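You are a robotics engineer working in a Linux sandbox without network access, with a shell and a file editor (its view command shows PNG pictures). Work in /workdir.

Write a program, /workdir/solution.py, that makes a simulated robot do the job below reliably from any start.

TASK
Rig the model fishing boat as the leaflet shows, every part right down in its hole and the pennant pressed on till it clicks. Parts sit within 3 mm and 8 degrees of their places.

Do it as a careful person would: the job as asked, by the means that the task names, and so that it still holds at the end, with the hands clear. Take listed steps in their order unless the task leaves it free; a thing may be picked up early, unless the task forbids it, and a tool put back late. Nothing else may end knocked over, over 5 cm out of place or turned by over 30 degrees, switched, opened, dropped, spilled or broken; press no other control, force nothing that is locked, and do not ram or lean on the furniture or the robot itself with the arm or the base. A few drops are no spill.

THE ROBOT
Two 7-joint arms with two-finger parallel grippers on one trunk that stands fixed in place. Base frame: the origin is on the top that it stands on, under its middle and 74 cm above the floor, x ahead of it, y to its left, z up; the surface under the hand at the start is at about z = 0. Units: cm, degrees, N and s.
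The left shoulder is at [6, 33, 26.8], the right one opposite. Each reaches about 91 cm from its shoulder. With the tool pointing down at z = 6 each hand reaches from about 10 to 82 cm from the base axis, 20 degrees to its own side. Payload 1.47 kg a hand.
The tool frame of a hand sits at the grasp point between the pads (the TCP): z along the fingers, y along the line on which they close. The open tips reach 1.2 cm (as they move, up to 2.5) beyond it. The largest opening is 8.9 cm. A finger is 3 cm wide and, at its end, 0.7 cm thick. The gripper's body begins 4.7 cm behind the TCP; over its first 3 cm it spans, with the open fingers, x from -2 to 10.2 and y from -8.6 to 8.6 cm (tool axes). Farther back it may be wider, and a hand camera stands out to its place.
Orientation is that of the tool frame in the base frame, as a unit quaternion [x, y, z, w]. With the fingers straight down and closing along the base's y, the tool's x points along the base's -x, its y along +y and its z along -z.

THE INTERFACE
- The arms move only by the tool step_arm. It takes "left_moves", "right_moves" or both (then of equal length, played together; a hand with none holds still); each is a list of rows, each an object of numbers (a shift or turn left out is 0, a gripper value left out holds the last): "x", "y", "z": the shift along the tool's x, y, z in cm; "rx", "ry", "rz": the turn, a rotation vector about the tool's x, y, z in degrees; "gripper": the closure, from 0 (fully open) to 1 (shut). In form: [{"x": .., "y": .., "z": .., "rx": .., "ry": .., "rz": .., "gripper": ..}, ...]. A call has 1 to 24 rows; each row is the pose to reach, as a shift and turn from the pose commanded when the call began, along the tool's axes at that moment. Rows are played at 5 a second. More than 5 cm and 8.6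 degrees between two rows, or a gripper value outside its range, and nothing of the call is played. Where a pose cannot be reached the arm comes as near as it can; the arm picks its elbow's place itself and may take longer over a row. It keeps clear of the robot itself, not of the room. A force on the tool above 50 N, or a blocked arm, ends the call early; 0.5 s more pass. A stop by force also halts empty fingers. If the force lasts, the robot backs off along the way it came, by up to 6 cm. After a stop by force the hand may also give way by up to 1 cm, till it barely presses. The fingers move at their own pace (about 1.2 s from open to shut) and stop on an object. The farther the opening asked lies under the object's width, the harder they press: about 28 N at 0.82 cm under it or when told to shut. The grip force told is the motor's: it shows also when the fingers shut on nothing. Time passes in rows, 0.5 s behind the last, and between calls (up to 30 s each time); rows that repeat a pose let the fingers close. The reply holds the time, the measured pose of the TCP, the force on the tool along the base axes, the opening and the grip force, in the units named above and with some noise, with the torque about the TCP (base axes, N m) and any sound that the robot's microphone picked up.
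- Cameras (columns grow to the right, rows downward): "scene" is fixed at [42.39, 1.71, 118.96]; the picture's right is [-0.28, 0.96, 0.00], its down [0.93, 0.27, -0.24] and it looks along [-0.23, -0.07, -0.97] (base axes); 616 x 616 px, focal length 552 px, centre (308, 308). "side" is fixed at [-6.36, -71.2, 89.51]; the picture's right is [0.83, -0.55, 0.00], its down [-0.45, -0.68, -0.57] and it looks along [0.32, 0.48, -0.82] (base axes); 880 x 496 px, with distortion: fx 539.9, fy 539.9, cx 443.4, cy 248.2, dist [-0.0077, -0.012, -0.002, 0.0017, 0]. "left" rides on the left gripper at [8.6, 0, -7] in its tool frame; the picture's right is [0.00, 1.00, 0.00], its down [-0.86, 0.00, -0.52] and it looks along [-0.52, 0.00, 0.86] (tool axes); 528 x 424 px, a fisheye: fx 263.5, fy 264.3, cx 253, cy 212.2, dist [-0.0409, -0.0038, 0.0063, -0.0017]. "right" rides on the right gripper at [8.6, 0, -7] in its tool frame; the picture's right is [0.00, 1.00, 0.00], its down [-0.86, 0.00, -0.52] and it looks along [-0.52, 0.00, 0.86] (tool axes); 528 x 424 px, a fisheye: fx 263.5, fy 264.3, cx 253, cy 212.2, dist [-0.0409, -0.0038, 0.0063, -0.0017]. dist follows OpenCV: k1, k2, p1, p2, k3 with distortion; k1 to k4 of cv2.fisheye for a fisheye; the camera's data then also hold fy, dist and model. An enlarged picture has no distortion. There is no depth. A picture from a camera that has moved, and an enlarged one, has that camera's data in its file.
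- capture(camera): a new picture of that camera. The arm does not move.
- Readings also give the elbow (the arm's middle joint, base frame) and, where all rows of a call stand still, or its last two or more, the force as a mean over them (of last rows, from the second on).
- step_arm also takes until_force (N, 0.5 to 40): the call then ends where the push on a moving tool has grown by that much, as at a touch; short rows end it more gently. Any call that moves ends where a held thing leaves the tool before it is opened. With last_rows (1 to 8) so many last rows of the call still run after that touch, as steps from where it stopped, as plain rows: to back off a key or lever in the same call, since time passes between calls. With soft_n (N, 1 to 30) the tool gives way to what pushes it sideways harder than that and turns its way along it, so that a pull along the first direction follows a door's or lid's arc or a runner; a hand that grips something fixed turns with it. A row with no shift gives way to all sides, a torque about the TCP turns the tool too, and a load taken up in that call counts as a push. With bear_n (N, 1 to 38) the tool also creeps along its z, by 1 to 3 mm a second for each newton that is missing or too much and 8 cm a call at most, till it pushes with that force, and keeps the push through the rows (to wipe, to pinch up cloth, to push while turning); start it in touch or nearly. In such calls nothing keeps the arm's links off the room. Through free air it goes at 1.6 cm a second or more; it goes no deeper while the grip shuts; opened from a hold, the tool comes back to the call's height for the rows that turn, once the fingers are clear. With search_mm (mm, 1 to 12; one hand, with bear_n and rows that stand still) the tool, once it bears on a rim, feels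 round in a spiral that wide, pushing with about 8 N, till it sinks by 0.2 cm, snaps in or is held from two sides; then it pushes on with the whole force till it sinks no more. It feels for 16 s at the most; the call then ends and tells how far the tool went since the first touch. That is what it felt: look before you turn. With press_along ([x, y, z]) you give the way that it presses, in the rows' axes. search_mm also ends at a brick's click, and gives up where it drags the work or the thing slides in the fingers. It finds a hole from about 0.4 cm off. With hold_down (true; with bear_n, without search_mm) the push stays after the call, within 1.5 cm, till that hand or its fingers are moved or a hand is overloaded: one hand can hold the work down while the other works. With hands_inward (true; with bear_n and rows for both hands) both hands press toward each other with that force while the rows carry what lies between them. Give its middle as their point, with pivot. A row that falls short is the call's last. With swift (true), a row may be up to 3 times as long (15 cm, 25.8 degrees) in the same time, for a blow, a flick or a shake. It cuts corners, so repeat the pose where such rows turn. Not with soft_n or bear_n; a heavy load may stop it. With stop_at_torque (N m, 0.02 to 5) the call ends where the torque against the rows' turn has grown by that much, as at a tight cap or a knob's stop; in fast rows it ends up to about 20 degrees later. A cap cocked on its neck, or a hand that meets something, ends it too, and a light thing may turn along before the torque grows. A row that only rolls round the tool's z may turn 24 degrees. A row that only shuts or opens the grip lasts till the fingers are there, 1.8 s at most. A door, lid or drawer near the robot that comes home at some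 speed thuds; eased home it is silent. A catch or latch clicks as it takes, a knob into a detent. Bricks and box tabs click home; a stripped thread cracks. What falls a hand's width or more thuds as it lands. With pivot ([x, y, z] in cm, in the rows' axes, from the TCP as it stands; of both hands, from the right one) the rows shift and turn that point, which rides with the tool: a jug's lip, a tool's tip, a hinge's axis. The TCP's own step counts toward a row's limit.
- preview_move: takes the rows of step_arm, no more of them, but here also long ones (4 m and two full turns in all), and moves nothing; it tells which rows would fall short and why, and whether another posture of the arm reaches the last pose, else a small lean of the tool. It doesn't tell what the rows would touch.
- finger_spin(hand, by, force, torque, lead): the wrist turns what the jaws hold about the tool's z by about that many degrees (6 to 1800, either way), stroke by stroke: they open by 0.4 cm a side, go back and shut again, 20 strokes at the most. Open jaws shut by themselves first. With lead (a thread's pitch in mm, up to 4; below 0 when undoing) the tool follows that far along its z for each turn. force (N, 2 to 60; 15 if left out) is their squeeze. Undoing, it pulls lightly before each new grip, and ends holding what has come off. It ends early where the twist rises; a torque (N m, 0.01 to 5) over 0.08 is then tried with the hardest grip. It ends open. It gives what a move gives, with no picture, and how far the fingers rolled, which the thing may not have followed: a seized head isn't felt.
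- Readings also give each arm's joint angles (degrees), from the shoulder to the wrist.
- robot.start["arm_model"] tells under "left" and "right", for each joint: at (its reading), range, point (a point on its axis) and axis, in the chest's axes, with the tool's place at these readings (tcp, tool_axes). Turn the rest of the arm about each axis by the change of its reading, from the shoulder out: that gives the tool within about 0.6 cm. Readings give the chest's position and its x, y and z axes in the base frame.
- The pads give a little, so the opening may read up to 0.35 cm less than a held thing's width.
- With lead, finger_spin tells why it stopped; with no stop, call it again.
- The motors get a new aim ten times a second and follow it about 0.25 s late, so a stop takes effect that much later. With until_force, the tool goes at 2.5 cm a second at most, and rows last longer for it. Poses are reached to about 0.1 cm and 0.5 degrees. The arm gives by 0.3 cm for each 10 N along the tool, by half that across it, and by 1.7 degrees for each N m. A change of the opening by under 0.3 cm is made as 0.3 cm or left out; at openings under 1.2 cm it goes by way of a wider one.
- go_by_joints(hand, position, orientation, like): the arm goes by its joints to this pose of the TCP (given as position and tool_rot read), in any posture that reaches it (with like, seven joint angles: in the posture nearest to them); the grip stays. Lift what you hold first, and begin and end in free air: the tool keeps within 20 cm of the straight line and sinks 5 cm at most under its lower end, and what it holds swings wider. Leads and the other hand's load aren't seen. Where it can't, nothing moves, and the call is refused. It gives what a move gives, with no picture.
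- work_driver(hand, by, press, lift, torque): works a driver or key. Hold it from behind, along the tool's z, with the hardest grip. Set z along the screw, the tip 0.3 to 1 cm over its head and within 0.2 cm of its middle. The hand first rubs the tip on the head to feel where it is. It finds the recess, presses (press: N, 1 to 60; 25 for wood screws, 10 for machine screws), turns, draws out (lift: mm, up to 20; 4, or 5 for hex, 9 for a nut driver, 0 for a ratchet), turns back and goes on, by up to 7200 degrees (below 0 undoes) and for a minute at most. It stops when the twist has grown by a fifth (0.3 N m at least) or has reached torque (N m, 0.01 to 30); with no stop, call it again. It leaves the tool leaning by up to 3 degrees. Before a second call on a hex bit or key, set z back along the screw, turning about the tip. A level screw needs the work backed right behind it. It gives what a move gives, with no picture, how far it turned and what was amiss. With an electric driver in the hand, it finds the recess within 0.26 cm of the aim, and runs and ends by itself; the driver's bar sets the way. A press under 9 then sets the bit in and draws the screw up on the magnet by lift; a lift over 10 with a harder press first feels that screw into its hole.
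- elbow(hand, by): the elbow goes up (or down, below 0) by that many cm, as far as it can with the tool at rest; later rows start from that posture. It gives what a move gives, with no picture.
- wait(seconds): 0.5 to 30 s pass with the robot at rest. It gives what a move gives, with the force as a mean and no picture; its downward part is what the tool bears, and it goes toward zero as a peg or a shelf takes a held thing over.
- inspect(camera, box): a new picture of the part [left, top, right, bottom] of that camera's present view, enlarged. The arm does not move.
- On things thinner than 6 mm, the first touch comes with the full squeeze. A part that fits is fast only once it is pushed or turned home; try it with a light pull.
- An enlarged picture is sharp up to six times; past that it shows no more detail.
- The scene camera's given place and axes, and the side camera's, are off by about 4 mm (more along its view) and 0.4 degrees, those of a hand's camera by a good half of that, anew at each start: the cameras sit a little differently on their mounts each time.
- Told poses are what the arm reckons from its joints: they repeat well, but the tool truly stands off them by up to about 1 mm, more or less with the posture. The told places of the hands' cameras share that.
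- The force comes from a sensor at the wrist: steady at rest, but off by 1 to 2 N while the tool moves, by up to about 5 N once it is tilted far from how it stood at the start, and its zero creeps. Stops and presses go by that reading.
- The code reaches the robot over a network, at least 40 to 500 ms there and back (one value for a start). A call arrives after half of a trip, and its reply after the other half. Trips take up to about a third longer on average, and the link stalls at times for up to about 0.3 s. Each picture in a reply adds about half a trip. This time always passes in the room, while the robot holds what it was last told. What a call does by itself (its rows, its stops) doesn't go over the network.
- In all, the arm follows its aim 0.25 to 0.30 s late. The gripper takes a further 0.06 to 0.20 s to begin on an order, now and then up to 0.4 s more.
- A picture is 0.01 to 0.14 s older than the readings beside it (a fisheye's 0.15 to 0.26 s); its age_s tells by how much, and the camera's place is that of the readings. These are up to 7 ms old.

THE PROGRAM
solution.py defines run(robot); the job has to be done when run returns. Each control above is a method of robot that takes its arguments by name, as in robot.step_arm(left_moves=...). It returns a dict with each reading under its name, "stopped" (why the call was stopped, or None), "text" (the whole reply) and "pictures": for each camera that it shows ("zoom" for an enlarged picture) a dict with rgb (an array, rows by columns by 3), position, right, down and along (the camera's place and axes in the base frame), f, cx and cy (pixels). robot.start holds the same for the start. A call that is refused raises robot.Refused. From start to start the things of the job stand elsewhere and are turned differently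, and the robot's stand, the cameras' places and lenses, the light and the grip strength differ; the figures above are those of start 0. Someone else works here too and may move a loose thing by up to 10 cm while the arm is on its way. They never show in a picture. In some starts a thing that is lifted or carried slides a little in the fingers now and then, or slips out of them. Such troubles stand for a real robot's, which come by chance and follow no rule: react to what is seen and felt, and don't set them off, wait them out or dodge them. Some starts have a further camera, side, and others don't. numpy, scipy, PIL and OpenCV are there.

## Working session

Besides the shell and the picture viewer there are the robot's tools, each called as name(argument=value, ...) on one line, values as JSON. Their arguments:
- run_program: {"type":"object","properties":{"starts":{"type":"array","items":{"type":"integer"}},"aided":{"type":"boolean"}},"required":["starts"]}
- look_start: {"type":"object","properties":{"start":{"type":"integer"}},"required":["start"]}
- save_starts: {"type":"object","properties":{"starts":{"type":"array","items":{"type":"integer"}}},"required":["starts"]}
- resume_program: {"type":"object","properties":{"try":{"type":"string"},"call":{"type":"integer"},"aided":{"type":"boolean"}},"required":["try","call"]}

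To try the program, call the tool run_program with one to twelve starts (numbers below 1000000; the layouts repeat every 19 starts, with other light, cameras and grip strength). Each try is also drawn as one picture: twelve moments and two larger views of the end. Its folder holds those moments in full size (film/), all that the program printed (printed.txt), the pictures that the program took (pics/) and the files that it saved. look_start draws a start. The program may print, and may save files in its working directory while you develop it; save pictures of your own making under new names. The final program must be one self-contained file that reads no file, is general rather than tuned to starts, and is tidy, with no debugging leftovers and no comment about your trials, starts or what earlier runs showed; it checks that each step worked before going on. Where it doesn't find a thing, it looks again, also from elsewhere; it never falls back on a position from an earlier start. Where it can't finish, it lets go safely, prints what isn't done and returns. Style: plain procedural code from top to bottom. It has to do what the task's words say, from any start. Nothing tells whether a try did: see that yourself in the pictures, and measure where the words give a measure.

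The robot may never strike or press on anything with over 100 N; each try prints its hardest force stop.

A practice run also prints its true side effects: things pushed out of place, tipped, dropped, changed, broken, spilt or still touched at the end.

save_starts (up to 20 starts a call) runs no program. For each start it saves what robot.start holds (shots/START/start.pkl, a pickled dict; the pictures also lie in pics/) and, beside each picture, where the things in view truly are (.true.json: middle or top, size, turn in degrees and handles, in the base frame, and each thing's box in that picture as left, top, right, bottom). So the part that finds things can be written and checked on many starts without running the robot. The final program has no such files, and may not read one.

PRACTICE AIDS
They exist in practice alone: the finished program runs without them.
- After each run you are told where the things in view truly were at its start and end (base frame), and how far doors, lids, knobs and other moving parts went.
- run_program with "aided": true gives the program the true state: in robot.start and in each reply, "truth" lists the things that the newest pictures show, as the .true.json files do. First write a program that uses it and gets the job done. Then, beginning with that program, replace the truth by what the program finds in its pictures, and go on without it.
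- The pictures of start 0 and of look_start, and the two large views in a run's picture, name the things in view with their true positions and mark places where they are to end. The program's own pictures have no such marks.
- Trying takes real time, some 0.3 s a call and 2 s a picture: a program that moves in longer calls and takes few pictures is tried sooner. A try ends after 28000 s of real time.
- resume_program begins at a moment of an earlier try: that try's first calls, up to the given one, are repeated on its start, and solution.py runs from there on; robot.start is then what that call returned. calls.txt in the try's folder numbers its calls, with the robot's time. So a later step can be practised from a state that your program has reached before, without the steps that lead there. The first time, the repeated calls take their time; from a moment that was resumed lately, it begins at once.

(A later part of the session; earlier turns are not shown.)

run_program(starts=[38,39,40,42,43,44,45,47,48,49,52,53])

```text
start 38: the program ran to its end; ended at 1078 s after 600 calls; force stops 1, the hardest at 61 N; side effects: none; picture: runs/023_start38/film.png
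truly, at the start (base frame, cm): model boat hull middle [22.3, -0.1, 4.0], turned 110.0 degrees; red mainsail middle [42.2, 29.9, 11.1], turned -112.0 degrees; white jib middle [37.3, 32.5, 8.8], turned -112.0 degrees; yellow mizzen sail middle [31.1, 31.7, 8.2], turned -112.0 degrees; fishing pole middle [29.4, 42.4, 9.8], turned -112.0 degrees; fishing pole middle [34.5, 40.3, 9.8], turned -112.0 degrees; deckhouse middle [40.3, -17.2, 1.9], turned -31.0 degrees; hatch cover middle [43.7, -27.9, 1.2], turned -31.0 degrees; windlass middle [28.1, -48.1, 1.6], turned 83.0 degrees; little cask middle [18.8, -48.9, 1.8], turned 31.0 degrees; rudder middle [25.5, 32.5, 5.1], turned -112.0 degrees; tiller middle [21.2, -26.4, 3.1], turned -112.0 degrees; blue pennant middle [18.6, -32.9, 3.4], turned -112.0 degrees; brown gift bottle middle [39.0, -54.5, 8.3], turned -76.0 degrees; brown gift bottle middle [30.5, -54.5, 8.3], turned -88.0 degrees; leaflet middle [60.3, -8.9, 13.3], turned -84.0 degrees
truly, at the end (base frame, cm): model boat hull middle [22.2, -0.1, 4.0], turned 110.0 degrees; red mainsail middle [23.2, -2.6, 16.7], turned 110.0 degrees; white jib middle [17.7, 12.4, 14.4], turned 110.0 degrees; yellow mizzen sail middle [27.2, -13.9, 13.8], turned 110.0 degrees; fishing pole middle [24.7, 4.5, 15.4], turned -43.0 degrees; fishing pole middle [17.5, 1.9, 15.4], turned -160.0 degrees; deckhouse middle [24.7, -6.8, 8.7], turned -70.0 degrees; hatch cover middle [22.8, -1.7, 8.2], turned 110.0 degrees; windlass middle [19.6, 7.3, 8.4], turned 110.0 degrees; little cask middle [27.2, -2.4, 8.6], turned -38.0 degrees; rudder middle [28.0, -16.3, 6.0], turned 110.0 degrees; tiller middle [27.5, -14.7, 9.9], turned 110.0 degrees; blue pennant middle [21.8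, 1.2, 27.4], turned 110.0 degrees; bottle carrier middle [26.0, -82.0, 11.2], turned -90.0 degrees; yellow gift bottle middle [22.0, -63.3, 8.3], turned -100.0 degrees; yellow gift bottle middle [30.5, -63.3, 8.3], turned -88.0 degrees

start 39: the program ran to its end; ended at 144 s after 53 calls; force stops 0; side effects: boat rudder is still touched; picture: runs/023_start39/film.png
truly, at the start (base frame, cm): model boat hull middle [29.8, 26.9, 4.0], turned 16.0 degrees; red mainsail middle [30.8, 52.1, 11.1], turned -126.0 degrees; white jib middle [26.7, 55.9, 8.8], turned -126.0 degrees; yellow mizzen sail middle [20.4, 56.6, 8.2], turned -126.0 degrees; fishing pole middle [21.4, 67.4, 9.8], turned -126.0 degrees; fishing pole middle [25.9, 64.1, 9.8], turned -126.0 degrees; deckhouse middle [43.7, 9.5, 1.7], turned 140.0 degrees; hatch cover middle [39.9, 12.3, 1.2], turned 12.0 degrees; windlass middle [45.5, -12.2, 1.6], turned 41.0 degrees; little cask middle [18.1, -15.6, 1.8], turned -63.0 degrees; rudder middle [15.2, 58.8, 5.1], turned -126.0 degrees; tiller middle [30.5, 2.3, 3.1], turned -88.0 degrees; blue pennant middle [30.7, -4.7, 3.4], turned -88.0 degrees; fittings rack middle [37.6, -1.0, 1.7], turned -88.0 degrees; leaflet middle [63.6, 22.2, 13.3], turned -91.0 degrees; brown gift bottle middle [39.0, -29.5, 8.3], turned -76.0 degrees
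truly, at the end (base frame, cm): model boat hull middle [29.8, 26.9, 4.0], turned 16.0 degrees; red mainsail middle [30.8, 52.1, 11.1], turned -126.0 degrees; white jib middle [26.7, 55.9, 8.8], turned -126.0 degrees; yellow mizzen sail middle [20.4, 56.6, 8.2], turned -126.0 degrees; fishing pole middle [21.4, 67.4, 9.8], turned -126.0 degrees; fishing pole middle [25.9, 64.1, 9.8], turned -126.0 degrees; deckhouse middle [43.7, 9.5, 1.7], turned 140.0 degrees; hatch cover middle [39.9, 12.3, 1.2], turned 12.0 degrees; windlass middle [45.5, -12.2, 1.6], turned 41.0 degrees; little cask middle [18.1, -15.6, 1.8], turned -63.0 degrees; rudder middle [-0.4, 19.7, 7.9], turned -172.0 degrees; tiller middle [30.5, 2.3, 3.1], turned -88.0 degrees; blue pennant middle [30.7, -4.7, 3.4], turned -88.0 degrees; short divider middle [35.4, -82.5, 3.6], turned -90.0 degrees; short divider middle [40.0, -82.5, 3.6], turned -90.0 degrees; bottle carrier middle [26.0, -57.0, 11.2], turned -90.0 degrees

start 40: the program ran to its end; ended at 1318 s after 523 calls; force stops 0; side effects: none; picture: runs/023_start40/film.png
truly, at the start (base frame, cm): model boat hull middle [23.7, -11.2, 4.0], turned 117.0 degrees; red mainsail middle [35.8, 22.7, 11.1], turned -87.0 degrees; white jib middle [30.2, 23.0, 8.8], turned -87.0 degrees; yellow mizzen sail middle [24.9, 19.6, 8.2], turned -87.0 degrees; fishing pole middle [18.9, 28.6, 9.8], turned -87.0 degrees; fishing pole middle [24.4, 28.9, 9.8], turned -87.0 degrees; deckhouse middle [30.3, -36.2, 1.9], turned -170.0 degrees; hatch cover middle [42.9, -29.3, 1.2], turned -129.0 degrees; windlass middle [28.8, -58.5, 1.6], turned -75.0 degrees; little cask middle [46.9, -53.0, 1.8], turned -158.0 degrees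; rudder middle [19.5, 18.0, 5.1], turned -87.0 degrees; tiller middle [23.7, -47.5, 3.1], turned -83.0 degrees; blue pennant middle [24.5, -54.5, 3.4], turned -83.0 degrees; leaflet middle [63.1, -11.8, 13.3], turned -90.0 degrees; brown gift bottle middle [39.0, -64.5, 8.3], turned -76.0 degrees; fittings rack middle [31.1, -50.1, 1.7], turned -83.0 degrees
truly, at the end (base frame, cm): model boat hull middle [23.7, -11.2, 4.0], turned 117.0 degrees; red mainsail middle [35.8, 22.7, 11.1], turned -87.0 degrees; white jib middle [30.2, 23.0, 8.8], turned -87.0 degrees; yellow mizzen sail middle [24.9, 19.6, 8.2], turned -87.0 degrees; fishing pole middle [18.9, 28.6, 9.8], turned -87.0 degrees; fishing pole middle [24.4, 28.9, 9.8], turned -87.0 degrees; deckhouse middle [30.3, -36.2, 1.9], turned -170.0 degrees; hatch cover middle [42.9, -29.3, 1.2], turned -129.0 degrees; windlass middle [28.8, -58.5, 1.6], turned -75.0 degrees; little cask middle [46.9, -53.0, 1.8], turned -158.0 degrees; rudder middle [38.4, -0.3, 4.7], turned 163.0 degrees; tiller middle [23.7, -47.5, 3.1], turned -83.0 degrees; blue pennant middle [24.5, -54.5, 3.4], turned -83.0 degrees; yellow gift bottle middle [22.0, -73.3, 8.3], turned -100.0 degrees; yellow gift bottle middle [30.5, -73.3, 8.3], turned -88.0 degrees; brown gift bottle middle [22.0, -64.5, 8.3], turned -100.0 degrees

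start 42: the program ran to its end; ended at 1088 s after 578 calls; force stops 0; side effects: none; picture: runs/023_start42/film.png
truly, at the start (base frame, cm): model boat hull middle [31.3, 1.4, 4.0], turned 95.0 degrees; red mainsail middle [37.7, 30.3, 11.1], turned -124.0 degrees; white jib middle [33.5, 34.0, 8.8], turned -124.0 degrees; yellow mizzen sail middle [27.2, 34.6, 8.2], turned -124.0 degrees; fishing pole middle [27.9, 45.3, 9.8], turned -124.0 degrees; fishing pole middle [32.4, 42.2, 9.8], turned -124.0 degrees; deckhouse middle [40.3, -18.7, 1.9], turned 13.0 degrees; hatch cover middle [49.5, -28.1, 1.2], turned -20.0 degrees; windlass middle [18.4, -38.8, 1.6], turned -35.0 degrees; little cask middle [47.3, -42.9, 1.8], turned 36.0 degrees; rudder middle [21.9, 36.6, 5.1], turned -124.0 degrees; tiller middle [26.5, -29.3, 3.1], turned -86.0 degrees; blue pennant middle [27.0, -36.3, 3.4], turned -86.0 degrees; brown gift bottle middle [39.0, -49.5, 8.3], turned -76.0 degrees; brown gift bottle middle [30.5, -49.5, 8.3], turned -88.0 degrees; leaflet middle [63.5, 0.9, 13.3], turned -92.0 degrees
truly, at the end (base frame, cm): model boat hull middle [31.3, 1.3, 4.0], turned 94.0 degrees; red mainsail middle [31.5, -1.3, 16.7], turned 94.0 degrees; white jib middle [30.3, 14.6, 14.4], turned 95.0 degrees; yellow mizzen sail middle [32.5, -13.3, 13.8], turned 94.0 degrees; fishing pole middle [34.8, 5.1, 15.4], turned 4.0 degrees; fishing pole middle [27.2, 4.5, 15.4], turned -172.0 degrees; deckhouse middle [31.9, -5.7, 8.7], turned 94.0 degrees; hatch cover middle [31.4, -0.4, 8.2], turned 94.0 degrees; windlass middle [30.7, 9.2, 8.4], turned 94.0 degrees; little cask middle [35.5, -2.3, 8.6], turned 103.0 degrees; rudder middle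 [32.6, -15.9, 6.0], turned 94.0 degrees; tiller middle [32.5, -14.1, 9.9], turned 94.0 degrees; blue pennant middle [31.2, 2.7, 27.4], turned 95.0 degrees; bottle carrier middle [26.0, -77.0, 11.2], turned -90.0 degrees; yellow gift bottle middle [22.0, -58.3, 8.3], turned -100.0 degrees; yellow gift bottle middle [30.5, -58.3, 8.3], turned -88.0 degrees

start 43: the program ran to its end; ended at 347 s after 90 calls; force stops 0; side effects: none; picture: runs/023_start43/film.png
truly, at the start (base frame, cm): model boat hull middle [30.7, 4.2, 4.0], turned 121.0 degrees; red mainsail middle [37.5, 45.9, 11.1], turned -68.0 degrees; white jib middle [32.2, 44.5, 8.8], turned -68.0 degrees; yellow mizzen sail middle [28.2, 39.6, 8.2], turned -68.0 degrees; fishing pole middle [19.7, 46.2, 9.8], turned -68.0 degrees; fishing pole middle [24.8, 48.3, 9.8], turned -68.0 degrees; deckhouse middle [42.7, -36.4, 1.7], turned -61.0 degrees; hatch cover middle [15.6, -19.1, 1.2], turned -68.0 degrees; windlass middle [47.6, -12.4, 1.6], turned 153.0 degrees; little cask middle [21.8, -15.1, 1.8], turned -176.0 degrees; rudder middle [23.5, 36.4, 5.1], turned -68.0 degrees; tiller middle [27.5, -19.6, 3.1], turned -92.0 degrees; blue pennant middle [27.3, -26.5, 3.4], turned -92.0 degrees; leaflet middle [62.6, 7.6, 13.3], turned -94.0 degrees; fittings rack middle [34.4, -23.2, 1.7], turned -92.0 degrees; brown gift bottle middle [39.0, -39.5, 8.3], turned -76.0 degrees
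truly, at the end (base frame, cm): model boat hull middle [30.7, 4.2, 4.0], turned 121.0 degrees; red mainsail middle [37.5, 45.9, 11.1], turned -68.0 degrees; white jib middle [32.2, 44.5, 8.8], turned -68.0 degrees; yellow mizzen sail middle [28.2, 39.6, 8.2], turned -68.0 degrees; fishing pole middle [19.7, 46.2, 9.8], turned -68.0 degrees; fishing pole middle [24.8, 48.3, 9.8], turned -68.0 degrees; deckhouse middle [42.7, -36.4, 1.7], turned -61.0 degrees; hatch cover middle [15.6, -19.1, 1.2], turned -68.0 degrees; windlass middle [47.6, -12.4, 1.6], turned 153.0 degrees; little cask middle [21.8, -15.1, 1.8], turned -176.0 degrees; rudder middle [39.4, -10.7, 6.0], turned 121.0 degrees; tiller middle [38.6, -9.1, 9.9], turned 120.0 degrees; blue pennant middle [27.3, -26.5, 3.4], turned -92.0 degrees; bottle carrier middle [26.0, -67.0, 11.2], turned -90.0 degrees

start 44: the program ran to its end; ended at 993 s after 541 calls; force stops 0; side effects: none; picture: runs/023_start44/film.png
truly, at the start (base frame, cm): model boat hull middle [22.7, 54.0, 4.0], turned -159.0 degrees; red mainsail middle [28.7, 78.5, 11.1], turned -86.0 degrees; white jib middle [23.2, 78.8, 8.8], turned -86.0 degrees; yellow mizzen sail middle [17.9, 75.4, 8.2], turned -86.0 degrees; fishing pole middle [11.8, 84.2, 9.8], turned -86.0 degrees; fishing pole middle [17.3, 84.6, 9.8], turned -86.0 degrees; deckhouse middle [26.9, 31.3, 1.9], turned -27.0 degrees; hatch cover middle [16.8, 28.3, 1.2], turned 96.0 degrees; windlass middle [46.3, 5.4, 1.6], turned 34.0 degrees; little cask middle [49.6, 11.8, 1.8], turned 22.0 degrees; rudder middle [12.5, 73.7, 5.1], turned -86.0 degrees; tiller middle [16.9, 19.2, 3.1], turned -95.0 degrees; blue pennant middle [16.3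, 12.2, 3.4], turned -95.0 degrees; brown gift bottle middle [39.0, 0.5, 8.3], turned -76.0 degrees; brown gift bottle middle [30.5, 0.5, 8.3], turned -88.0 degrees; yellow gift bottle middle [39.0, -8.3, 8.3], turned -76.0 degrees
truly, at the end (base frame, cm): model boat hull middle [22.7, 54.0, 4.0], turned -159.0 degrees; red mainsail middle [25.2, 55.0, 16.7], turned -159.0 degrees; white jib middle [10.3, 49.2, 14.4], turned -159.0 degrees; yellow mizzen sail middle [36.3, 59.3, 13.8], turned -159.0 degrees; fishing pole middle [18.0, 56.3, 15.4], turned -68.0 degrees; fishing pole middle [20.8, 49.2, 15.4], turned 83.0 degrees; deckhouse middle [29.3, 56.6, 8.7], turned -159.0 degrees; hatch cover middle [24.3, 54.6, 8.2], turned -159.0 degrees; windlass middle [15.3, 51.2, 8.4], turned 21.0 degrees; little cask middle [24.9, 59.0, 8.6], turned 72.0 degrees; rudder middle [38.8, 60.2, 6.0], turned -159.0 degrees; tiller middle [37.1, 59.6, 9.9], turned -160.0 degrees; blue pennant middle [21.4, 53.6, 27.5], turned -158.0 degrees; sail rack middle [20.2, 78.8, 1.2], turned -86.0 degrees

start 45: the program ran to its end; ended at 1546 s after 779 calls; force stops 0; side effects: none; picture: runs/023_start45/film.png
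truly, at the start (base frame, cm): model boat hull middle [23.9, 11.1, 4.0], turned -147.0 degrees; red mainsail middle [33.6, 40.8, 11.1], turned -122.0 degrees; white jib middle [29.3, 44.3, 8.8], turned -122.0 degrees; yellow mizzen sail middle [23.0, 44.7, 8.2], turned -122.0 degrees; fishing pole middle [23.3, 55.4, 9.8], turned -122.0 degrees; fishing pole middle [27.9, 52.5, 9.8], turned -122.0 degrees; deckhouse middle [32.7, -11.3, 1.9], turned -26.0 degrees; hatch cover middle [47.9, -20.7, 1.2], turned 84.0 degrees; windlass middle [25.1, -12.8, 1.6], turned 49.0 degrees; little cask middle [18.2, -14.9, 1.8], turned -29.0 degrees; rudder middle [17.7, 46.5, 5.1], turned -122.0 degrees; tiller middle [23.2, -23.5, 3.1], turned -82.0 degrees; blue pennant middle [24.2, -30.5, 3.4], turned -82.0 degrees; leaflet middle [59.4, 14.8, 13.3], turned -75.0 degrees; fittings rack middle [30.6, -26.0, 1.7], turned -82.0 degrees; brown gift bottle middle [39.0, -39.5, 8.3], turned -76.0 degrees
truly, at the end (base frame, cm): model boat hull middle [23.9, 11.1, 4.0], turned -147.0 degrees; red mainsail middle [26.1, 12.5, 16.7], turned -147.0 degrees; white jib middle [54.3, -19.9, 0.3], turned 49.0 degrees; yellow mizzen sail middle [36.2, 19.0, 13.8], turned -147.0 degrees; fishing pole middle [23.3, 55.4, 9.8], turned -122.0 degrees; fishing pole middle [27.9, 52.5, 9.8], turned -122.0 degrees; deckhouse middle [29.8, 14.9, 8.7], turned 33.0 degrees; hatch cover middle [25.3, 12.0, 8.2], turned 33.0 degrees; windlass middle [17.2, 6.8, 8.4], turned 33.0 degrees; little cask middle [25.0, 16.4, 8.6], turned -174.0 degrees; rudder middle [38.4, 20.4, 6.0], turned -147.0 degrees; tiller middle [36.9, 19.4, 9.9], turned -147.0 degrees; blue pennant middle [24.2, -30.5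, 3.4], turned -82.0 degrees; bottle carrier middle [26.0, -67.0, 11.2], turned -90.0 degrees

start 47: the program ran to its end; ended at 1028 s after 615 calls; force stops 0; side effects: none; picture: runs/023_start47/film.png
truly, at the start (base frame, cm): model boat hull middle [26.6, 10.7, 4.0], turned 111.0 degrees; red mainsail middle [44.9, 40.7, 11.1], turned -91.0 degrees; white jib middle [39.4, 41.4, 8.8], turned -91.0 degrees; yellow mizzen sail middle [33.9, 38.4, 8.2], turned -91.0 degrees; fishing pole middle [28.4, 47.7, 9.8], turned -91.0 degrees; fishing pole middle [33.9, 47.7, 9.8], turned -91.0 degrees; deckhouse middle [17.2, -13.4, 1.9], turned 53.0 degrees; hatch cover middle [46.5, -14.8, 1.2], turned 64.0 degrees; windlass middle [38.4, -32.3, 1.6], turned 109.0 degrees; little cask middle [14.7, -23.1, 1.8], turned 88.0 degrees; rudder middle [28.3, 37.2, 5.1], turned -91.0 degrees; tiller middle [25.5, -20.1, 3.1], turned -90.0 degrees; blue pennant middle [25.5, -27.0, 3.4], turned -90.0 degrees; brown gift bottle middle [39.0, -39.5, 8.3], turned -76.0 degrees; fittings rack middle [32.5, -23.5, 1.7], turned -90.0 degrees; brown gift bottle middle [30.5, -39.5, 8.3], turned -88.0 degrees
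truly, at the end (base frame, cm): model boat hull middle [26.5, 10.8, 4.0], turned 111.0 degrees; red mainsail middle [27.5, 8.3, 16.7], turned 111.0 degrees; white jib middle [21.9, 23.2, 14.4], turned 111.0 degrees; yellow mizzen sail middle [31.7, -2.9, 13.8], turned 111.0 degrees; fishing pole middle [28.8, 15.4, 15.4], turned 20.0 degrees; fishing pole middle [21.7, 12.7, 15.4], turned -102.0 degrees; deckhouse middle [29.0, 4.1, 8.7], turned 111.0 degrees; hatch cover middle [27.1, 9.2, 8.2], turned 111.0 degrees; windlass middle [23.7, 18.1, 8.4], turned 111.0 degrees; little cask middle [31.5, 8.5, 8.6], turned -71.0 degrees; rudder middle [32.6, -5.4, 6.0], turned 111.0 degrees; tiller middle [31.9, -3.8, 9.9], turned 111.0 degrees; blue pennant middle [26.1, 12.1, 27.4], turned 111.0 degrees; bottle carrier middle [26.0, -67.0, 11.2], turned -90.0 degrees; short divider middle [35.4, -92.5, 3.6], turned -90.0 degrees

start 48: the program ran to its end; ended at 942 s after 371 calls; force stops 0; side effects: none; picture: runs/023_start48/film.png
truly, at the start (base frame, cm): model boat hull middle [18.5, 19.2, 4.0], turned 173.0 degrees; red mainsail middle [35.2, 65.4, 11.1], turned -64.0 degrees; white jib middle [29.9, 63.6, 8.8], turned -64.0 degrees; yellow mizzen sail middle [26.3, 58.5, 8.2], turned -64.0 degrees; fishing pole middle [17.3, 64.4, 9.8], turned -64.0 degrees; fishing pole middle [22.3, 66.8, 9.8], turned -64.0 degrees; deckhouse middle [44.7, 8.7, 1.9], turned -117.0 degrees; hatch cover middle [16.9, 4.2, 1.2], turned -134.0 degrees; windlass middle [25.0, 33.2, 1.6], turned 168.0 degrees; little cask middle [41.1, 18.6, 1.8], turned 53.0 degrees; rudder middle [21.9, 54.9, 5.1], turned -64.0 degrees; tiller middle [33.3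, -1.2, 3.1], turned -93.0 degrees; blue pennant middle [32.9, -8.2, 3.4], turned -93.0 degrees; fittings rack middle [40.1, -5.0, 1.7], turned -93.0 degrees; sail rack middle [27.1, 62.5, 1.2], turned -64.0 degrees; brown gift bottle middle [39.0, -19.5, 8.3], turned -76.0 degrees
truly, at the end (base frame, cm): model boat hull middle [18.5, 19.1, 4.0], turned 174.0 degrees; red mainsail middle [21.1, 18.9, 16.7], turned 174.0 degrees; white jib middle [29.9, 63.6, 8.8], turned -64.0 degrees; yellow mizzen sail middle [33.0, 17.5, 13.8], turned 174.0 degrees; fishing pole middle [17.3, 64.4, 9.8], turned -64.0 degrees; fishing pole middle [22.3, 66.8, 9.8], turned -64.0 degrees; deckhouse middle [25.6, 18.4, 8.7], turned 174.0 degrees; hatch cover middle [20.2, 19.0, 8.2], turned 173.0 degrees; windlass middle [10.6, 20.0, 8.4], turned 174.0 degrees; little cask middle [22.7, 22.6, 8.6], turned -51.0 degrees; rudder middle [35.6, 17.3, 6.0], turned 174.0 degrees; tiller middle [33.9, 17.5, 9.9], turned 174.0 degrees; blue pennant middle [32.9, -8.2, 3.4], turned -93.0 degrees; short divider middle [35.4, -72.5, 3.6], turned -90.0 degrees; short divider middle [40.0, -72.5, 3.6], turned -90.0 degrees

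start 49: the program ran to its end; ended at 1070 s after 474 calls; force stops 0; side effects: none; picture: runs/023_start49/film.png
truly, at the start (base frame, cm): model boat hull middle [35.4, 3.7, 4.0], turned -61.0 degrees; red mainsail middle [37.0, 46.1, 11.1], turned -74.0 degrees; white jib middle [31.5, 45.1, 8.8], turned -74.0 degrees; yellow mizzen sail middle [27.1, 40.7, 8.2], turned -74.0 degrees; fishing pole middle [19.2, 48.1, 9.8], turned -74.0 degrees; fishing pole middle [24.5, 49.6, 9.8], turned -74.0 degrees; deckhouse middle [23.7, -32.5, 1.9], turned 11.0 degrees; hatch cover middle [16.5, -5.4, 1.2], turned 56.0 degrees; windlass middle [18.1, -25.7, 1.6], turned 2.0 degrees; little cask middle [51.0, -23.0, 1.8], turned -108.0 degrees; rudder middle [22.2, 37.9, 5.1], turned -74.0 degrees; tiller middle [27.1, -19.8, 3.1], turned -93.0 degrees; blue pennant middle [26.8, -26.7, 3.4], turned -93.0 degrees; fittings rack middle [34.0, -23.5, 1.7], turned -93.0 degrees; brown gift bottle middle [30.5, -39.5, 8.3], turned -88.0 degrees; brown gift bottle middle [39.0, -39.5, 8.3], turned -76.0 degrees
truly, at the end (base frame, cm): model boat hull middle [35.4, 3.6, 4.0], turned -61.0 degrees; red mainsail middle [34.1, 5.9, 16.7], turned -61.0 degrees; white jib middle [41.8, -8.0, 14.4], turned -61.0 degrees; yellow mizzen sail middle [28.2, 16.4, 13.8], turned -61.0 degrees; fishing pole middle [33.8, -1.3, 15.4], turned -30.0 degrees; fishing pole middle [40.4, 2.4, 15.4], turned -149.0 degrees; deckhouse middle [31.9, 9.8, 8.7], turned -61.0 degrees; hatch cover middle [34.5, 5.1, 8.2], turned 119.0 degrees; windlass middle [39.2, -3.3, 8.4], turned -61.0 degrees; little cask middle [30.1, 5.1, 8.6], turned -170.0 degrees; rudder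 middle [27.0, 18.7, 6.0], turned -61.0 degrees; tiller middle [27.8, 17.2, 9.9], turned -61.0 degrees; blue pennant middle [36.0, 2.4, 27.4], turned -61.0 degrees; bottle carrier middle [26.0, -67.0, 11.2], turned -90.0 degrees; short divider middle [35.4, -92.5, 3.6], turned -90.0 degrees

start 52: the program ran to its end; ended at 994 s after 538 calls; force stops 0; side effects: none; picture: runs/023_start52/film.png
truly, at the start (base frame, cm): model boat hull middle [34.6, 12.4, 4.0], turned 97.0 degrees; red mainsail middle [33.6, 51.1, 11.1], turned -63.0 degrees; white jib middle [28.4, 49.1, 8.8], turned -63.0 degrees; yellow mizzen sail middle [24.9, 43.9, 8.2], turned -63.0 degrees; fishing pole middle [15.8, 49.6, 9.8], turned -63.0 degrees; fishing pole middle [20.6, 52.1, 9.8], turned -63.0 degrees; deckhouse middle [48.7, -17.8, 1.9], turned -76.0 degrees; hatch cover middle [34.6, -12.2, 1.2], turned 73.0 degrees; windlass middle [45.8, -5.5, 1.6], turned 45.0 degrees; little cask middle [16.6, -31.6, 0.9], turned 90.0 degrees; rudder middle [20.6, 40.2, 5.1], turned -63.0 degrees; tiller middle [23.4, -21.7, 3.1], turned -89.0 degrees; blue pennant middle [23.5, -28.6, 3.4], turned -89.0 degrees; fittings rack middle [30.4, -25.0, 1.7], turned -89.0 degrees; brown gift bottle middle [39.0, -39.5, 8.3], turned -76.0 degrees; brown gift bottle middle [30.5, -39.5, 8.3], turned -88.0 degrees
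truly, at the end (base frame, cm): model boat hull middle [34.7, 12.4, 4.0], turned 97.0 degrees; red mainsail middle [33.6, 51.1, 11.1], turned -63.0 degrees; white jib middle [28.4, 49.1, 8.8], turned -63.0 degrees; yellow mizzen sail middle [24.9, 43.9, 8.2], turned -63.0 degrees; fishing pole middle [15.8, 49.6, 9.8], turned -63.0 degrees; fishing pole middle [20.6, 52.1, 9.8], turned -63.0 degrees; deckhouse middle [35.5, 5.4, 8.7], turned -84.0 degrees; hatch cover middle [34.8, 10.7, 8.2], turned 97.0 degrees; windlass middle [45.8, -5.5, 1.6], turned 45.0 degrees; little cask middle [16.6, -31.6, 0.9], turned 90.0 degrees; rudder middle [36.6, -4.7, 6.0], turned 97.0 degrees; tiller middle [36.3, -3.0, 9.9], turned 97.0 degrees; blue pennant middle [23.5, -28.6, 3.4], turned -89.0 degrees; bottle carrier middle [26.0, -67.0, 11.2], turned -90.0 degrees; short divider middle [35.4, -92.5, 3.6], turned -90.0 degrees

start 53: the program ran to its end; ended at 1014 s after 521 calls; force stops 0; side effects: none; picture: runs/023_start53/film.png
truly, at the start (base frame, cm): model boat hull middle [22.9, 19.7, 4.0], turned -97.0 degrees; red mainsail middle [46.7, 60.4, 11.1], turned -71.0 degrees; white jib middle [41.2, 59.2, 8.8], turned -71.0 degrees; yellow mizzen sail middle [37.0, 54.5, 8.2], turned -71.0 degrees; fishing pole middle [28.8, 61.5, 9.8], turned -71.0 degrees; fishing pole middle [34.0, 63.3, 9.8], turned -71.0 degrees; deckhouse middle [44.3, -0.2, 1.9], turned 177.0 degrees; hatch cover middle [31.0, -1.5, 1.2], turned -174.0 degrees; windlass middle [39.8, 14.8, 1.6], turned 180.0 degrees; little cask middle [41.9, -4.6, 1.8], turned 179.0 degrees; rudder middle [32.2, 51.5, 5.1], turned -71.0 degrees; tiller middle [14.5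, -9.7, 3.1], turned -101.0 degrees; blue pennant middle [13.1, -16.5, 3.4], turned -101.0 degrees; leaflet middle [59.9, 20.7, 13.3], turned -89.0 degrees; brown gift bottle middle [39.0, -29.5, 8.3], turned -76.0 degrees; brown gift bottle middle [30.5, -29.5, 8.3], turned -88.0 degrees
truly, at the end (base frame, cm): model boat hull middle [22.9, 19.7, 4.0], turned -97.0 degrees; red mainsail middle [23.3, 22.4, 16.7], turned -97.0 degrees; white jib middle [21.3, 6.5, 14.4], turned -97.0 degrees; yellow mizzen sail middle [24.7, 34.3, 13.8], turned -97.0 degrees; fishing pole middle [18.7, 16.8, 15.4], turned -93.0 degrees; fishing pole middle [26.3, 15.8, 15.4], turned 82.0 degrees; deckhouse middle [23.8, 26.8, 8.7], turned -97.0 degrees; hatch cover middle [23.1, 21.4, 8.2], turned -96.0 degrees; windlass middle [21.9, 11.9, 8.4], turned -97.0 degrees; little cask middle [19.5, 24.1, 8.6], turned -36.0 degrees; rudder middle [25.0, 36.9, 6.0], turned -97.0 degrees; tiller middle [24.8, 35.1, 9.9], turned -97.0 degrees; blue pennant middle [22.9, 18.4, 27.4], turned -98.0 degrees; short divider middle [35.4, -82.5, 3.6], turned -90.0 degrees; short divider middle [40.0, -82.5, 3.6], turned -90.0 degrees; bottle carrier middle [26.0, -57.0, 11.2], turned -90.0 degrees
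```

```bash
cd /workdir; for s in 39 43 40; do echo "=== $s"; python3 sm.py 23.$s . 26 260; done
```

```text
=== 39
#23 rudder [369s] [left 3.7 lean 15 15 w 3.4]
 #35 ! rudder has slid in the fingers. #40!slip
 #40 ! rudder has slipped out. C(p17 1.16 -2.8,19.6,3.2 up-0.3) 6:rud.29 7:rud.21 [left 6.7 lean 33 75 w 1.2]
 #53 ! left arm finds no way.
 #53 ! left arm finds no way.
 #53 ! left arm finds no way.
 #53 ! left arm finds no way.
 #53 ! left arm finds no way.
 #53 ! rudder would not go in. set_down
 #53 ! left arm finds no way. set_down
 #53 ! left arm finds no way. set_down
 #53 ! left arm finds no way.
 #53 Not done: rudder, tiller, deckhouse, hatch, cask, windlass, mizzen, mainsail, jib, pole 1, pole 2, pennant.
 #53 END 1176s cpu 283
=== 43
#24 rudder [363s] [left 2.7 lean 15 15 w 3.4] 1:rud.63 <-.05,-.03,-.08> SEAT -.02,.01,.02 r-0,-2,-0
#49 tiller [445s] [right 1.4 lean 0 2 w 1.8] <.02,.01,.11> SEAT -.03,-.06,.04 r1,2,-0
#73 deckhouse [509s] C(p30 1.21 42.5,-35.8,1.6 up0.1)
 #75 Trouble: no grip reaches the deckhouse. C(p32 1.17 42.5,-35.8,1.6 up0.1)
 #78 Trouble: no grip reaches the deckhouse. C(p34 1.19 42.5,-35.8,1.6 up0.1)
 #81 Trouble: no grip reaches the deckhouse. C(p36 1.18 42.5,-35.8,1.6 up0.1)
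 #84 Trouble: no grip reaches the deckhouse. C(p38 1.18 42.5,-35.8,1.6 up0.1)
 #87 Trouble: no grip reaches the deckhouse.
 #87 ! deckhouse would not go in.
 #90 Not done: deckhouse, hatch, cask, windlass, mizzen, mainsail, jib, pole 1, pole 2, pennant.
 #90 END 1211s cpu 245
=== 40
#24 rudder [343s] [right 2.3 lean 0 0 w 3.4] <-.05,-.04,1.31>
 #47 Trouble: no camera can be brought there.
 #47 Trouble: no camera can be brought there. <.01,-.06,1.33> <.02,-.23,1.41> <-.01,.09,1.30> <.14,-.02,1.43> <-.15,-.03,1.31> <.02,-.33,1.43> <.05,.22,1.42> <.13,-.19,1.44> <-.11,.09,1.33> <-.17,-.20,1.45> <.17,.07,1.36> <-.05,-.46,1.43> <.00,.39,1.44>
 #138 ! rudder does not find its seat. set_down 44:rud.40 45:rud.36 46:rud.26 47:rud.42 48:rud.41 49:rud.30 50:rud.38 51:rud.38 52:rud.36 53:rud.39
 #215 ! rudder is nowhere to be seen. 54:rud.36 55:rud.35 REFUSED 56:rud.29 57:rud.32 58:rud.39 59:rud.21 60:rud.32 61:rud.33
 #289 ! rudder is nowhere to be seen. 62:rud.37 63:rud.34 64:rud.35 65:rud.32 66:rud.39 67:rud.46 68:rud.42 69:rud.40
 #364 ! rudder is nowhere to be seen. 70:rud.44 71:rud.46 72:rud.47 73:rud.35 74:rud.29 75:rud.36 76:rud.34 77:rud.41 78:rud.42 79:rud.43 80:rud.38
 #441 ! rudder is nowhere to be seen. 81:rud.38 82:rud.34 83:rud.44 84:rud.32 85:rud.32 86:rud.36 87:rud.33 88:rud.35 89:rud.19 90:rud.27 91:rud.27
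 #518 ! rudder is nowhere to be seen.
 #518 ! rudder would not go in.
 #523 Not done: rudder, tiller, deckhouse, hatch, cask, windlass, mizzen, mainsail, jib, pole 1, pole 2, pennant.
 #523 END 2397s cpu 601
```

```bash
cd /workdir && for s in 38 42 44 47 49 53; do echo "=== $s"; python3 sm.py 23.$s . 40 200 | sed 's/ lean / /; s/ SEAT [-.,0-9]* r[-0-9,]*/ OK/g; s/ C(p[^)]*)//g; s/\[[0-9]*s\]//'; done
```

```text
=== 38
#24 rudder  [right 2.7 0 0 w 3.4] <.06,.01,.05> OK
#50 tiller  [left 1.4 0 2 w 1.8] <-.00,.10,-.11> OK
#77 deckhouse  [left 0.4 15 15 w 4] <-.03,.05,-.03> OK
#100 hatch  [right 0.9 0 0 w 4] <.01,.08,.89>
 #126 Trouble: no camera can be brought there. <.02,.07,.76> <-.11,-.05,1.06> <.08,.08,.16> OK
#158 cask  [right 2.4 0 0 w 1.87] REFUSED REFUSED REFUSED <.04,.07,1.28>
 #195 Trouble: no camera can be brought there.
 #195 Trouble: no camera can be brought there. <.05,.07,.23> <.05,.07,.23> OK
#205 windlass  [right 1.0 0 0 w 3.3] #216!stop 78:win.69 <-.05,-.04,1.02> <-.02,-.06,1.04> <.13,.03,1.24> <-.06,-.06,.05> OK
#259 mizzen  [right 0.5 13 15 w 0.7] <.07,-.04,1.92> <.01,.04,.11> OK
#299 mainsail  [left 0.4 13 15 w 0.88]
 #316 ! right arm finds no way. <-.03,.01,-.12> OK
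#331 jib  [left 0.9 0 0 w 0.2]
 #342 ! jib has slid in the fingers.
 #350 ! jib has slid in the fingers. <-.02,-.00,1.74> <-.05,.01,1.77> <.13,-.00,1.62> <-.16,-.01,1.74> <-.01,.07,1.76> <-.02,-.13,1.76> <.24,.03,.85> <.25,.03,-.04> OK
#429 pole 1  [left 0.6 15 15 w 0.72] <-.01,.02,-.06> OK
#463 pole 2  [left 0.5 15 15 w 0.72] <.03,.05,-.08> 228:hul.69 OK
#496 pennant  [left 2.4 15 16 w 1.29] #507!short
 #508 ! pennant has slid in the fingers. <-.07,.03,.33> <-.11,.00,.33> 252:pen.69
 #520 ! pennant has slid in the fingers. <-.03,-.05,1.27>
 #532 ! right arm finds no way. <-.04,-.02,1.13> <-.17,.07,1.11> <.10,.03,1.11> <-.01,-.14,1.13> <.00,.11,.27> <-.02,.08,.26> OK press_home #594!heard: snap'] SEAT .05,-.03,.04
 #600 The boat is rigged.
 #600 END 2129s cpu 259
=== 42
#24 rudder  [right 3.3 15 15 w 3.4] <.09,.01,1.33> <.04,.06,.05> OK
#62 tiller  [left 1.6 0 3 w 1.8] <.02,-.09,-.07> OK
#91 deckhouse  [left 3.5 5 36 w 3.6 to 54,45,2] set_down 32:dec.20 [left 2.4 lean 70 15 w 3.6] <.07,-.01,.94> <.02,-.00,-.07
#148 hatch  [right 1.1 0 0 w 4] <.00,-.03,.90>
 #178 Trouble: no camera can be brought there. <.03,.01,.92> <-.16,.01,1.02> <.09,.04,.84> <-.06,-.16,1.04> <-.02,.12,.88> <-.22,.06,1.05> <.30,.06,1.06> <-.10,-.10,1.05> <.07,.09,.24> <.10,.10,.04> S
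#256 cask  [right 0.8 15 15 w 1.87] 114:cas.66 <-.02,-.03,.27> <-.01,-.02,.26> 121:cas.62 OK
#287 windlass  [right 2.1 0 0 w 3.3] 133:win.69 REFUSED REFUSED REFUSED REFUSED REFUSED REFUSED REFUSED REFUSED REFUSED <.01,.04,.02> OK
#327 mizzen  [right 1.0 28 30 w 0.7] <.02,.01,.12> OK
#356 mainsail  [left 0.4 13 15 w 0.88] <-.06,.03,-.14> OK
#386 jib  [left 0.8 0 0 w 0.2] <.09,-.01,1.58> <.01,-.03,1.74> <.16,-.05,1.56> <-.14,.08,1.73> <.09,.20,1.76> <-.04,-.21,1.75> <.24,-.04,-.03> OK
#470 pole 1  [left 0.5 15 15 w 0.72] <-.07,-.01,-.07> OK
#502 pole 2  [left 0.5 15 15 w 0.72] <-.00,-.01,-.10> OK
#534 pennant  [left 1.2 15 17 w 1.29] 265:mai.69 <.00,-.05,.18> OK press_home #572!heard: snap'] OK
 #578 The boat is rigged.
 #578 END 2064s cpu 254
=== 44
#23 rudder  [left 2.3 0 0 w 3.4] <.02,.02,1.18>
 #45 Trouble: no camera can be brought there. <.03,.01,-.09> OK
#60 tiller  [left 2.3 30 27 w 1.8] <-.07,.07,-.25> OK
#90 deckhouse  [left 1.1 15 15 w 3.6] <.10,.00,-.04> OK
#113 hatch  [left 4.7 15 15 w 3.6] REFUSED <-.03,.02,.75> <-.02,.00,.74> <.07,-.11,.88> <-.03,.08,-.07> OK
#170 cask  [left 0.9 15 15 w 1.87] <.07,.02,.14> OK
#199 windlass  [left 1.4 0 0 w 3.3] <-.03,.01,.87>
 #221 Trouble: no camera can be brought there.
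 #221 Trouble: no camera can be brought there. <.01,-.05,.93> <.18,.01,1.01> <-.05,-.03,.91> <.03,.10,1.06> <.01,-.09,-.17> OK
#256 mizzen  [left 0.4 13 15 w 0.7] <.03,-.08,1.78> <-.03,.02,-.05> OK
#296 mainsail  [left 0.5 13 15 w 0.88] <-.04,-.06,1.69> <-.05,.02,-.07> OK
#339 jib  [left 1.6 15 15 w 0.2] <-.02,.03,1.76> <.02,-.02,1.75> <.17,-.08,-.04> OK
#389 pole 1  [left 0.7 15 15 w 0.72]
 #410 Trouble: no camera can be brought there.
 #410 Trouble: no camera can be brought there. 174:hul.60 <-.04,.05,1.50> <-.06,.01,1.69> <.02,.13,1.64> <-.12,-.06,1.64> <-.16,.06,1.64> <.09,-.08,-.19> 195:pol.59 OK
#463 pole 2  [left 0.7 15 15 w 0.72] <.05,.00,-.04> 210:pol.61 OK
#495 pennant  [left 1.2 15 13 w 1.29] 216:mai.56 <-.07,-.05,1.23>
 #520 Trouble: no camera can be brought there. <-.04,.01,.21> #530!heard: snap'] <-.01,.06,.10> OK
 #541 The boat is rigged.
 #541 END 1973s cpu 236
=== 47
#24 rudder  [left 2.7 0 0 w 3.4] <.06,.03,1.10> <.06,.02,1.12> <-.01,.15,1.10> <-.01,-.18,1.29> <-.22,-.06,1.28> <.12,.05,-.13> OK
#93 tiller  [right 1.5 15 18 w 1.8] <-.08,.02,.07> OK
#118 deckhouse  [left 0.5 15 15 w 4] <-.02,.09,.98>
 #144 Trouble: no camera can be brought there.
 #144 Trouble: no camera can be brought there. <.01,.07,.95> <-.25,-.07,1.15> <.01,.04,1.00> <-.07,-.19,1.16> <-.02,.13,-.04> OK
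#185 hatch  [right 0.9 0 0 w 4] <-.06,-.08,.81>
 #210 Trouble: no camera can be brought there.
 #210 Trouble: no camera can be brought there. <.07,-.03,1.00> <.18,-.07,1.00> <-.10,-.04,.02> OK
#233 cask  [left 1.3 15 15 w 1.87] 94:cas.69 <-.06,.09,.20> OK
#262 windlass  111:win.68 [right 2.1 15 15 w 3.3] 112:win.65 113:win.66 <-.08,-.04,1.00>
 #288 Trouble: no camera can be brought there.
 #288 Trouble: no camera can be brought there. <-.08,-.02,.02> 123:win.67 OK
#299 mizzen  [left 0.5 13 15 w 0.7] <-.04,.11,.05> OK
#333 mainsail  [left 0.4 13 15 w 0.88] <-.09,-.06,1.75> <-.07,-.04,1.81> <-.17,-.02,1.76> <.09,-.01,1.75> <-.05,-.20,1.77> <-.01,.10,-.04> OK
#413 jib  [left 0.9 15 15 w 0.2] 185:jib.66 186:jib.67 <-.03,-.04,1.75> <.02,.01,1.79> <.19,-.00,-.05> OK
#461 pole 1  [left 0.6 15 15 w 0.72] <.06,-.05,1.70> <.06,-.02,1.72> <-.00,-.16,1.73> <.08,.14,1.70> <.15,-.17,1.72> <-.16,.05,-.06> 242:pol.66 OK
#538 pole 2  [left 0.6 15 15 w 0.72] <-.04,.04,-.02> OK
#570 pennant  [left 1.0 0 2 w 1.29] <-.03,-.06,.20> OK press_home #609!heard: snap'] OK
 #615 The boat is rigged.
 #615 END 1995s cpu 236
=== 49
#24 rudder  [left 3.2 15 15 w 3.4] <.08,.00,-.09> OK
#45 tiller  [left 1.3 0 2 w 1.8] <.02,-.01,-.07> OK
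#68 deckhouse  [left 0.9 30 30 w 3.6] #79!slip
 #79 ! deckhouse has slipped out.
 #80 Trouble: no grip reaches the deckhouse. [right 6.4 5 5 w 4 to 42,26,2] set_down REFUSED [right 1.9 lean 25 60 w 4]
 #119 ! deckhouse has slid in the fingers. <.11,-.11,.26> <.08,-.08,-.11> OK
#135 hatch  [left 1.2 0 0 w 4] <-.03,.02,.72>
 #159 Trouble: no camera can be brought there. <-.04,.04,-.11> OK
#175 cask  [left 0.9 15 15 w 1.87] <-.01,-.02,.13> OK
#205 windlass  [left 0.9 0 0 w 3.3] <-.06,-.05,.76> <-.03,-.05,.81>
 #229 Trouble: no camera can be brought there.
 #229 Trouble: no camera can be brought there. <-.05,-.04,.79> <-.03,-.02,-.24> 85:win.66 OK
#239 mizzen  [left 0.9 2 0 w 0.7]
 #252 Trouble: no camera can be brought there. <.06,-.00,-.16> OK
#268 mainsail  [left 0.4 17 15 w 0.88] <.06,-.03,-.10> OK
#300 jib  [left 0.7 15 15 w 0.2] <.01,.05,1.75> <.04,-.04,1.74> <.19,-.05,-.03> OK
#355 pole 1  [left 0.8 15 15 w 0.72] <.01,-.09,1.54> <-.05,-.04,-.17> OK
#399 pole 2  [left 0.6 15 15 w 0.72] <.01,.01,-.11> 182:pol.69 OK
#431 pennant  [left 0.8 15 17 w 1.29] 196:mai.69 <.00,-.01,.18> OK press_home #468!heard: snap'] OK
 #474 The boat is rigged.
 #474 END 2034s cpu 267
=== 53
#24 rudder  [left 2.9 15 15 w 3.4]
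 #33 ! rudder has slid in the fingers. <.05,.05,-.07> OK
#47 tiller  [left 1.8 0 2 w 1.8] <.03,-.02,.02> OK
#71 deckhouse  [right 0.4 15 15 w 4] <.03,.03,1.13>
 #95 Trouble: no camera can be brought there. <.05,-.01,1.04> <-.14,.04,1.24> <.15,.03,.03> OK
#124 hatch  [right 0.9 0 0 w 4] <.05,-.00,.96>
 #148 Trouble: no camera can be brought there.
 #148 Trouble: no camera can be brought there. <-.06,-.06,.90> <.17,-.04,.99> <-.13,-.04,.05> OK
#172 cask  [right 1.2 15 15 w 1.87] <.01,-.03,.24> <.03,-.03,.22> OK
#196 windlass  [right 0.8 15 15 w 3.3] <.04,-.02,1.08>
 #218 Trouble: no camera can be brought there. <-.01,-.01,1.09> <.18,.02,1.23> <-.06,-.00,.04> OK
#250 mizzen  [left 0.7 13 15 w 0.7] <.02,.10,-.04> OK
#282 mainsail  [left 0.5 13 15 w 0.88] <.01,.05,-.13> OK
#312 jib  [left 0.6 0 0 w 0.2] <.03,.05,1.77>
 #341 ! jib has slid in the fingers. <.11,.02,1.68> <-.02,.05,1.76> <.18,-.03,-.02> OK
#388 pole 1  [left 0.6 15 15 w 0.72]
 #407 ! right arm finds no way. <.04,.03,-.28> OK
#422 pole 2  [left 0.7 15 15 w 0.72]
 #443 ! pole 2 has slid in the fingers.
 #455 Trouble: no camera can be brought there. <.02,-.07,-.08> 217:pol.69 OK
#470 pennant  [left 1.2 15 17 w 1.29] <-.04,.01,1.11>
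 #492 Trouble: no camera can be brought there. <.05,.09,1.15> <.09,.04,.30> #510!heard: snap'] <.05,.03,.15> OK
 #521 The boat is rigged.
 #521 END 1999s cpu 241
```

```bash
cd /workdir && cat > sq.sh <<'EOF'
# sq.sh RUN.START [regex [lines [width]]]: terse log
python3 sm.py $1 "${2:-.}" ${3:-40} 900 | grep -v 'no camera can be brought there.$' | sed 's/ lean / /g; s/ SEAT [-.,0-9]* r[-0-9,]*/ OK/g; s/\[[0-9]*s\]//; s/Trouble: no camera can be brought there./nocam/; s/\( REFUSED\)\+/ REF/g' | cut -c1-${4:-230}
EOF
for a in "45 jib" "48 jib" "52 cask"; do set -- $a; echo == $1; sh sq.sh 23.$1 $2 12; done; grep -B6 -A5 '#216 ' runs/023_start38/printed.txt | cut -c1-170
```

```text
== 45
#325 jib  [left 0.9 0 0 w 0.2] <-.01,.01,1.80> <.09,-.06,1.58> <.14,-.00,1.69> <-.13,-.03,1.78> <-.04,.16,1.78> <-.00,-.20,1.77> <.25,.03,1.73> <-.28,.04,1.81> <.15,.17,1.78> <-.15,-.08,1.81> <.12,-.09,1.57> <-.17,.17,1.77> <.42,.
 #472 ! jib does not find its seat. set_down 240:jib.44 241:jib.28 242:jib.28 243:jib.17 244:jib.41 245:jib.29 246:jib.28 247:jib.30 248:jib.31 249:jib.33 250:jib.29 251:jib.30 C(p246 0.97 36.6,-1.5,-.6 up0.1)
 #532 Trouble: no grip reaches the jib. 253:jib.44 254:jib.25 255:jib.28 256:jib.34 257:jib.32 258:jib.31 259:jib.30 260:jib.29 261:jib.36 262:jib.30 263:jib.29 264:jib.22 265:jib.20 266:jib.68 C(p275 0.97 36.6,-1.4,.0 up0.1) C(p2
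 #595 ! jib is not where it should be. C(p279 1.23 34.9,-2.2,.8 up-0.1) [left 18.5 11 11 w 3 to 44,-1,1] set_down C(p285 1.22 44.3,-.5,.8 up-0.1) C(p286 1.23 44.3,-.5,.8 up-0.1) [left 18.0 11 11 w 3 to 49,-17,1] set_down
 #629 ! jib has slid in the fingers. set_down C(p294 1.2 48.7,-16.5,.8 up-0.1) C(p295 1.2 48.7,-16.5,.8 up-0.1) [right 17.8 11 11 w 3 to 39,-8,1] set_down C(p301 1.22 39.3,-8.2,.8 up-0.1) [right 17.5 5 5 w 3 to 35,-7,1] set_down C
 #690 ! jib has slid in the fingers. set_down C(p316 1.22 50.5,-25.4,.8 up-0.1) C(p317 1.22 50.5,-25.4,.8 up-0.1) [right 17.7 5 5 w 3 to 53,-14,1] set_down C(p323 1.21 52.7,-13.9,.8 up-0.1) C(p324 1.21 52.7,-13.9,.8 up-0.1) [right
 #776 ! jib would not go in.
 #779 Not done: jib, pole 1, pole 2, pennant.
 #779 END 2697s cpu 531
== 48
#345 jib 
 #345 Trouble: no grip reaches the jib. 192:jib.27 193:jib.25 194:jib.67 C(p154 1.14 29.4,64.4,2.4 up1.0)
 #350 Trouble: no grip reaches the jib. 196:jib.24 197:jib.25 198:jib.38 199:jib.25 200:jib.66 C(p160 1.13 29.4,64.4,2.4 up1.0)
 #350 Trouble: no grip reaches the jib. 202:jib.26 203:jib.26 204:jib.38 C(p165 1.14 29.4,64.4,2.4 up1.0)
 #350 Trouble: no grip reaches the jib. 207:jib.26 208:jib.25 209:jib.38 210:jib.69 C(p170 1.13 29.4,64.4,2.4 up1.0)
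 #350 Trouble: no grip reaches the jib.
 #350 ! jib would not go in.
 #371 Not done: jib, pole 1, pole 2, pennant.
 #371 END 1891s cpu 311
== 52
#421 cask  C(p180 1.04 17.1,-31.5,.8 up0.1) 176:cas.67 [right 9.8 9 0 w 1.87 to 22,-7,1] #433!short #435!short
 #437 ! fingers have not got the cask. C(p185 1.1 17.4,-31.6,1.0 up0.1) [right 9.7 7 0 w 1.87 to 22,-7,1] #456!short #458!short
 #460 ! fingers have not got the cask. C(p189 1.1 17.4,-31.6,1.0 up0.1) [right 9.8 7 0 w 1.87 to 22,-7,1] #481!short #483!short
 #485 ! fingers have not got the cask. C(p193 1.12 17.4,-31.6,1.0 up0.1) [right 10.1 7 0 w 1.87 to 22,-7,1] #506!short #508!short
 #510 ! fingers have not got the cask. C(p197 1.11 17.4,-31.6,1.0 up0.1) [right 9.4 7 0 w 1.87 to 22,-7,1] #528!short #530!short
 #532 ! fingers have not got the cask.
 #532 ! cask would not go in.
 #538 Not done: cask, windlass, mizzen, mainsail, jib, pole 1, pole 2, pennant.
 #538 END 1917s cpu 323
  #210 t411 step r [32.39, -44.65, 25.44] F[-0.3, 0.2, -0.1] w5.12   
  #211 t414 go_b r [38.88, -37.55, 28.77] F[-0.3, 0.2, 0.0] w5.12   
  #212 t416 go_b r [28.19, -48.01, 14.54] F[-0.4, 0.2, 0.2] w5.12   
  fit72 windlass p[81] sup 0.90 d [-0.24 -0.02 -0.06] r [-0.2  0.1 -0.1]
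  #214 t421 step r [28.08, -48.07, 3.92] F[-0.3, 0.4, 0.1] w5.12 {'until_force': 6}  
  fit73 windlass p[81, 82] sup 0.75 d [-0.2  -0.06 -0.14] r [-0.1  0.   0.1]
  #216 t424 step r [28.09, -48.09, 4.09] F[-0.2, 0.0, -0.1] w2.99  stopped in row 2 (right hand): the force on the tool passed its limit  
  #217 t432 step r [28.15, -48.07, 22.08] F[-0.4, 0.2, -0.2] w2.99 {'until_force': 20}  
> insert right [1011s]
  #218 t434 go_b r [38.78, -19.36, 22.49] F[-0.3, 0.3, -0.1] w2.99   
  #219 t436 go_b r [19.81, 7.42, 18.21] F[-0.2, 0.0, 0.0] w2.99   
  fit74 windlass p[83] sup 0.79 d [-0.09  0.02  0.21] r [ 0.2  0.1 -0.2]
```

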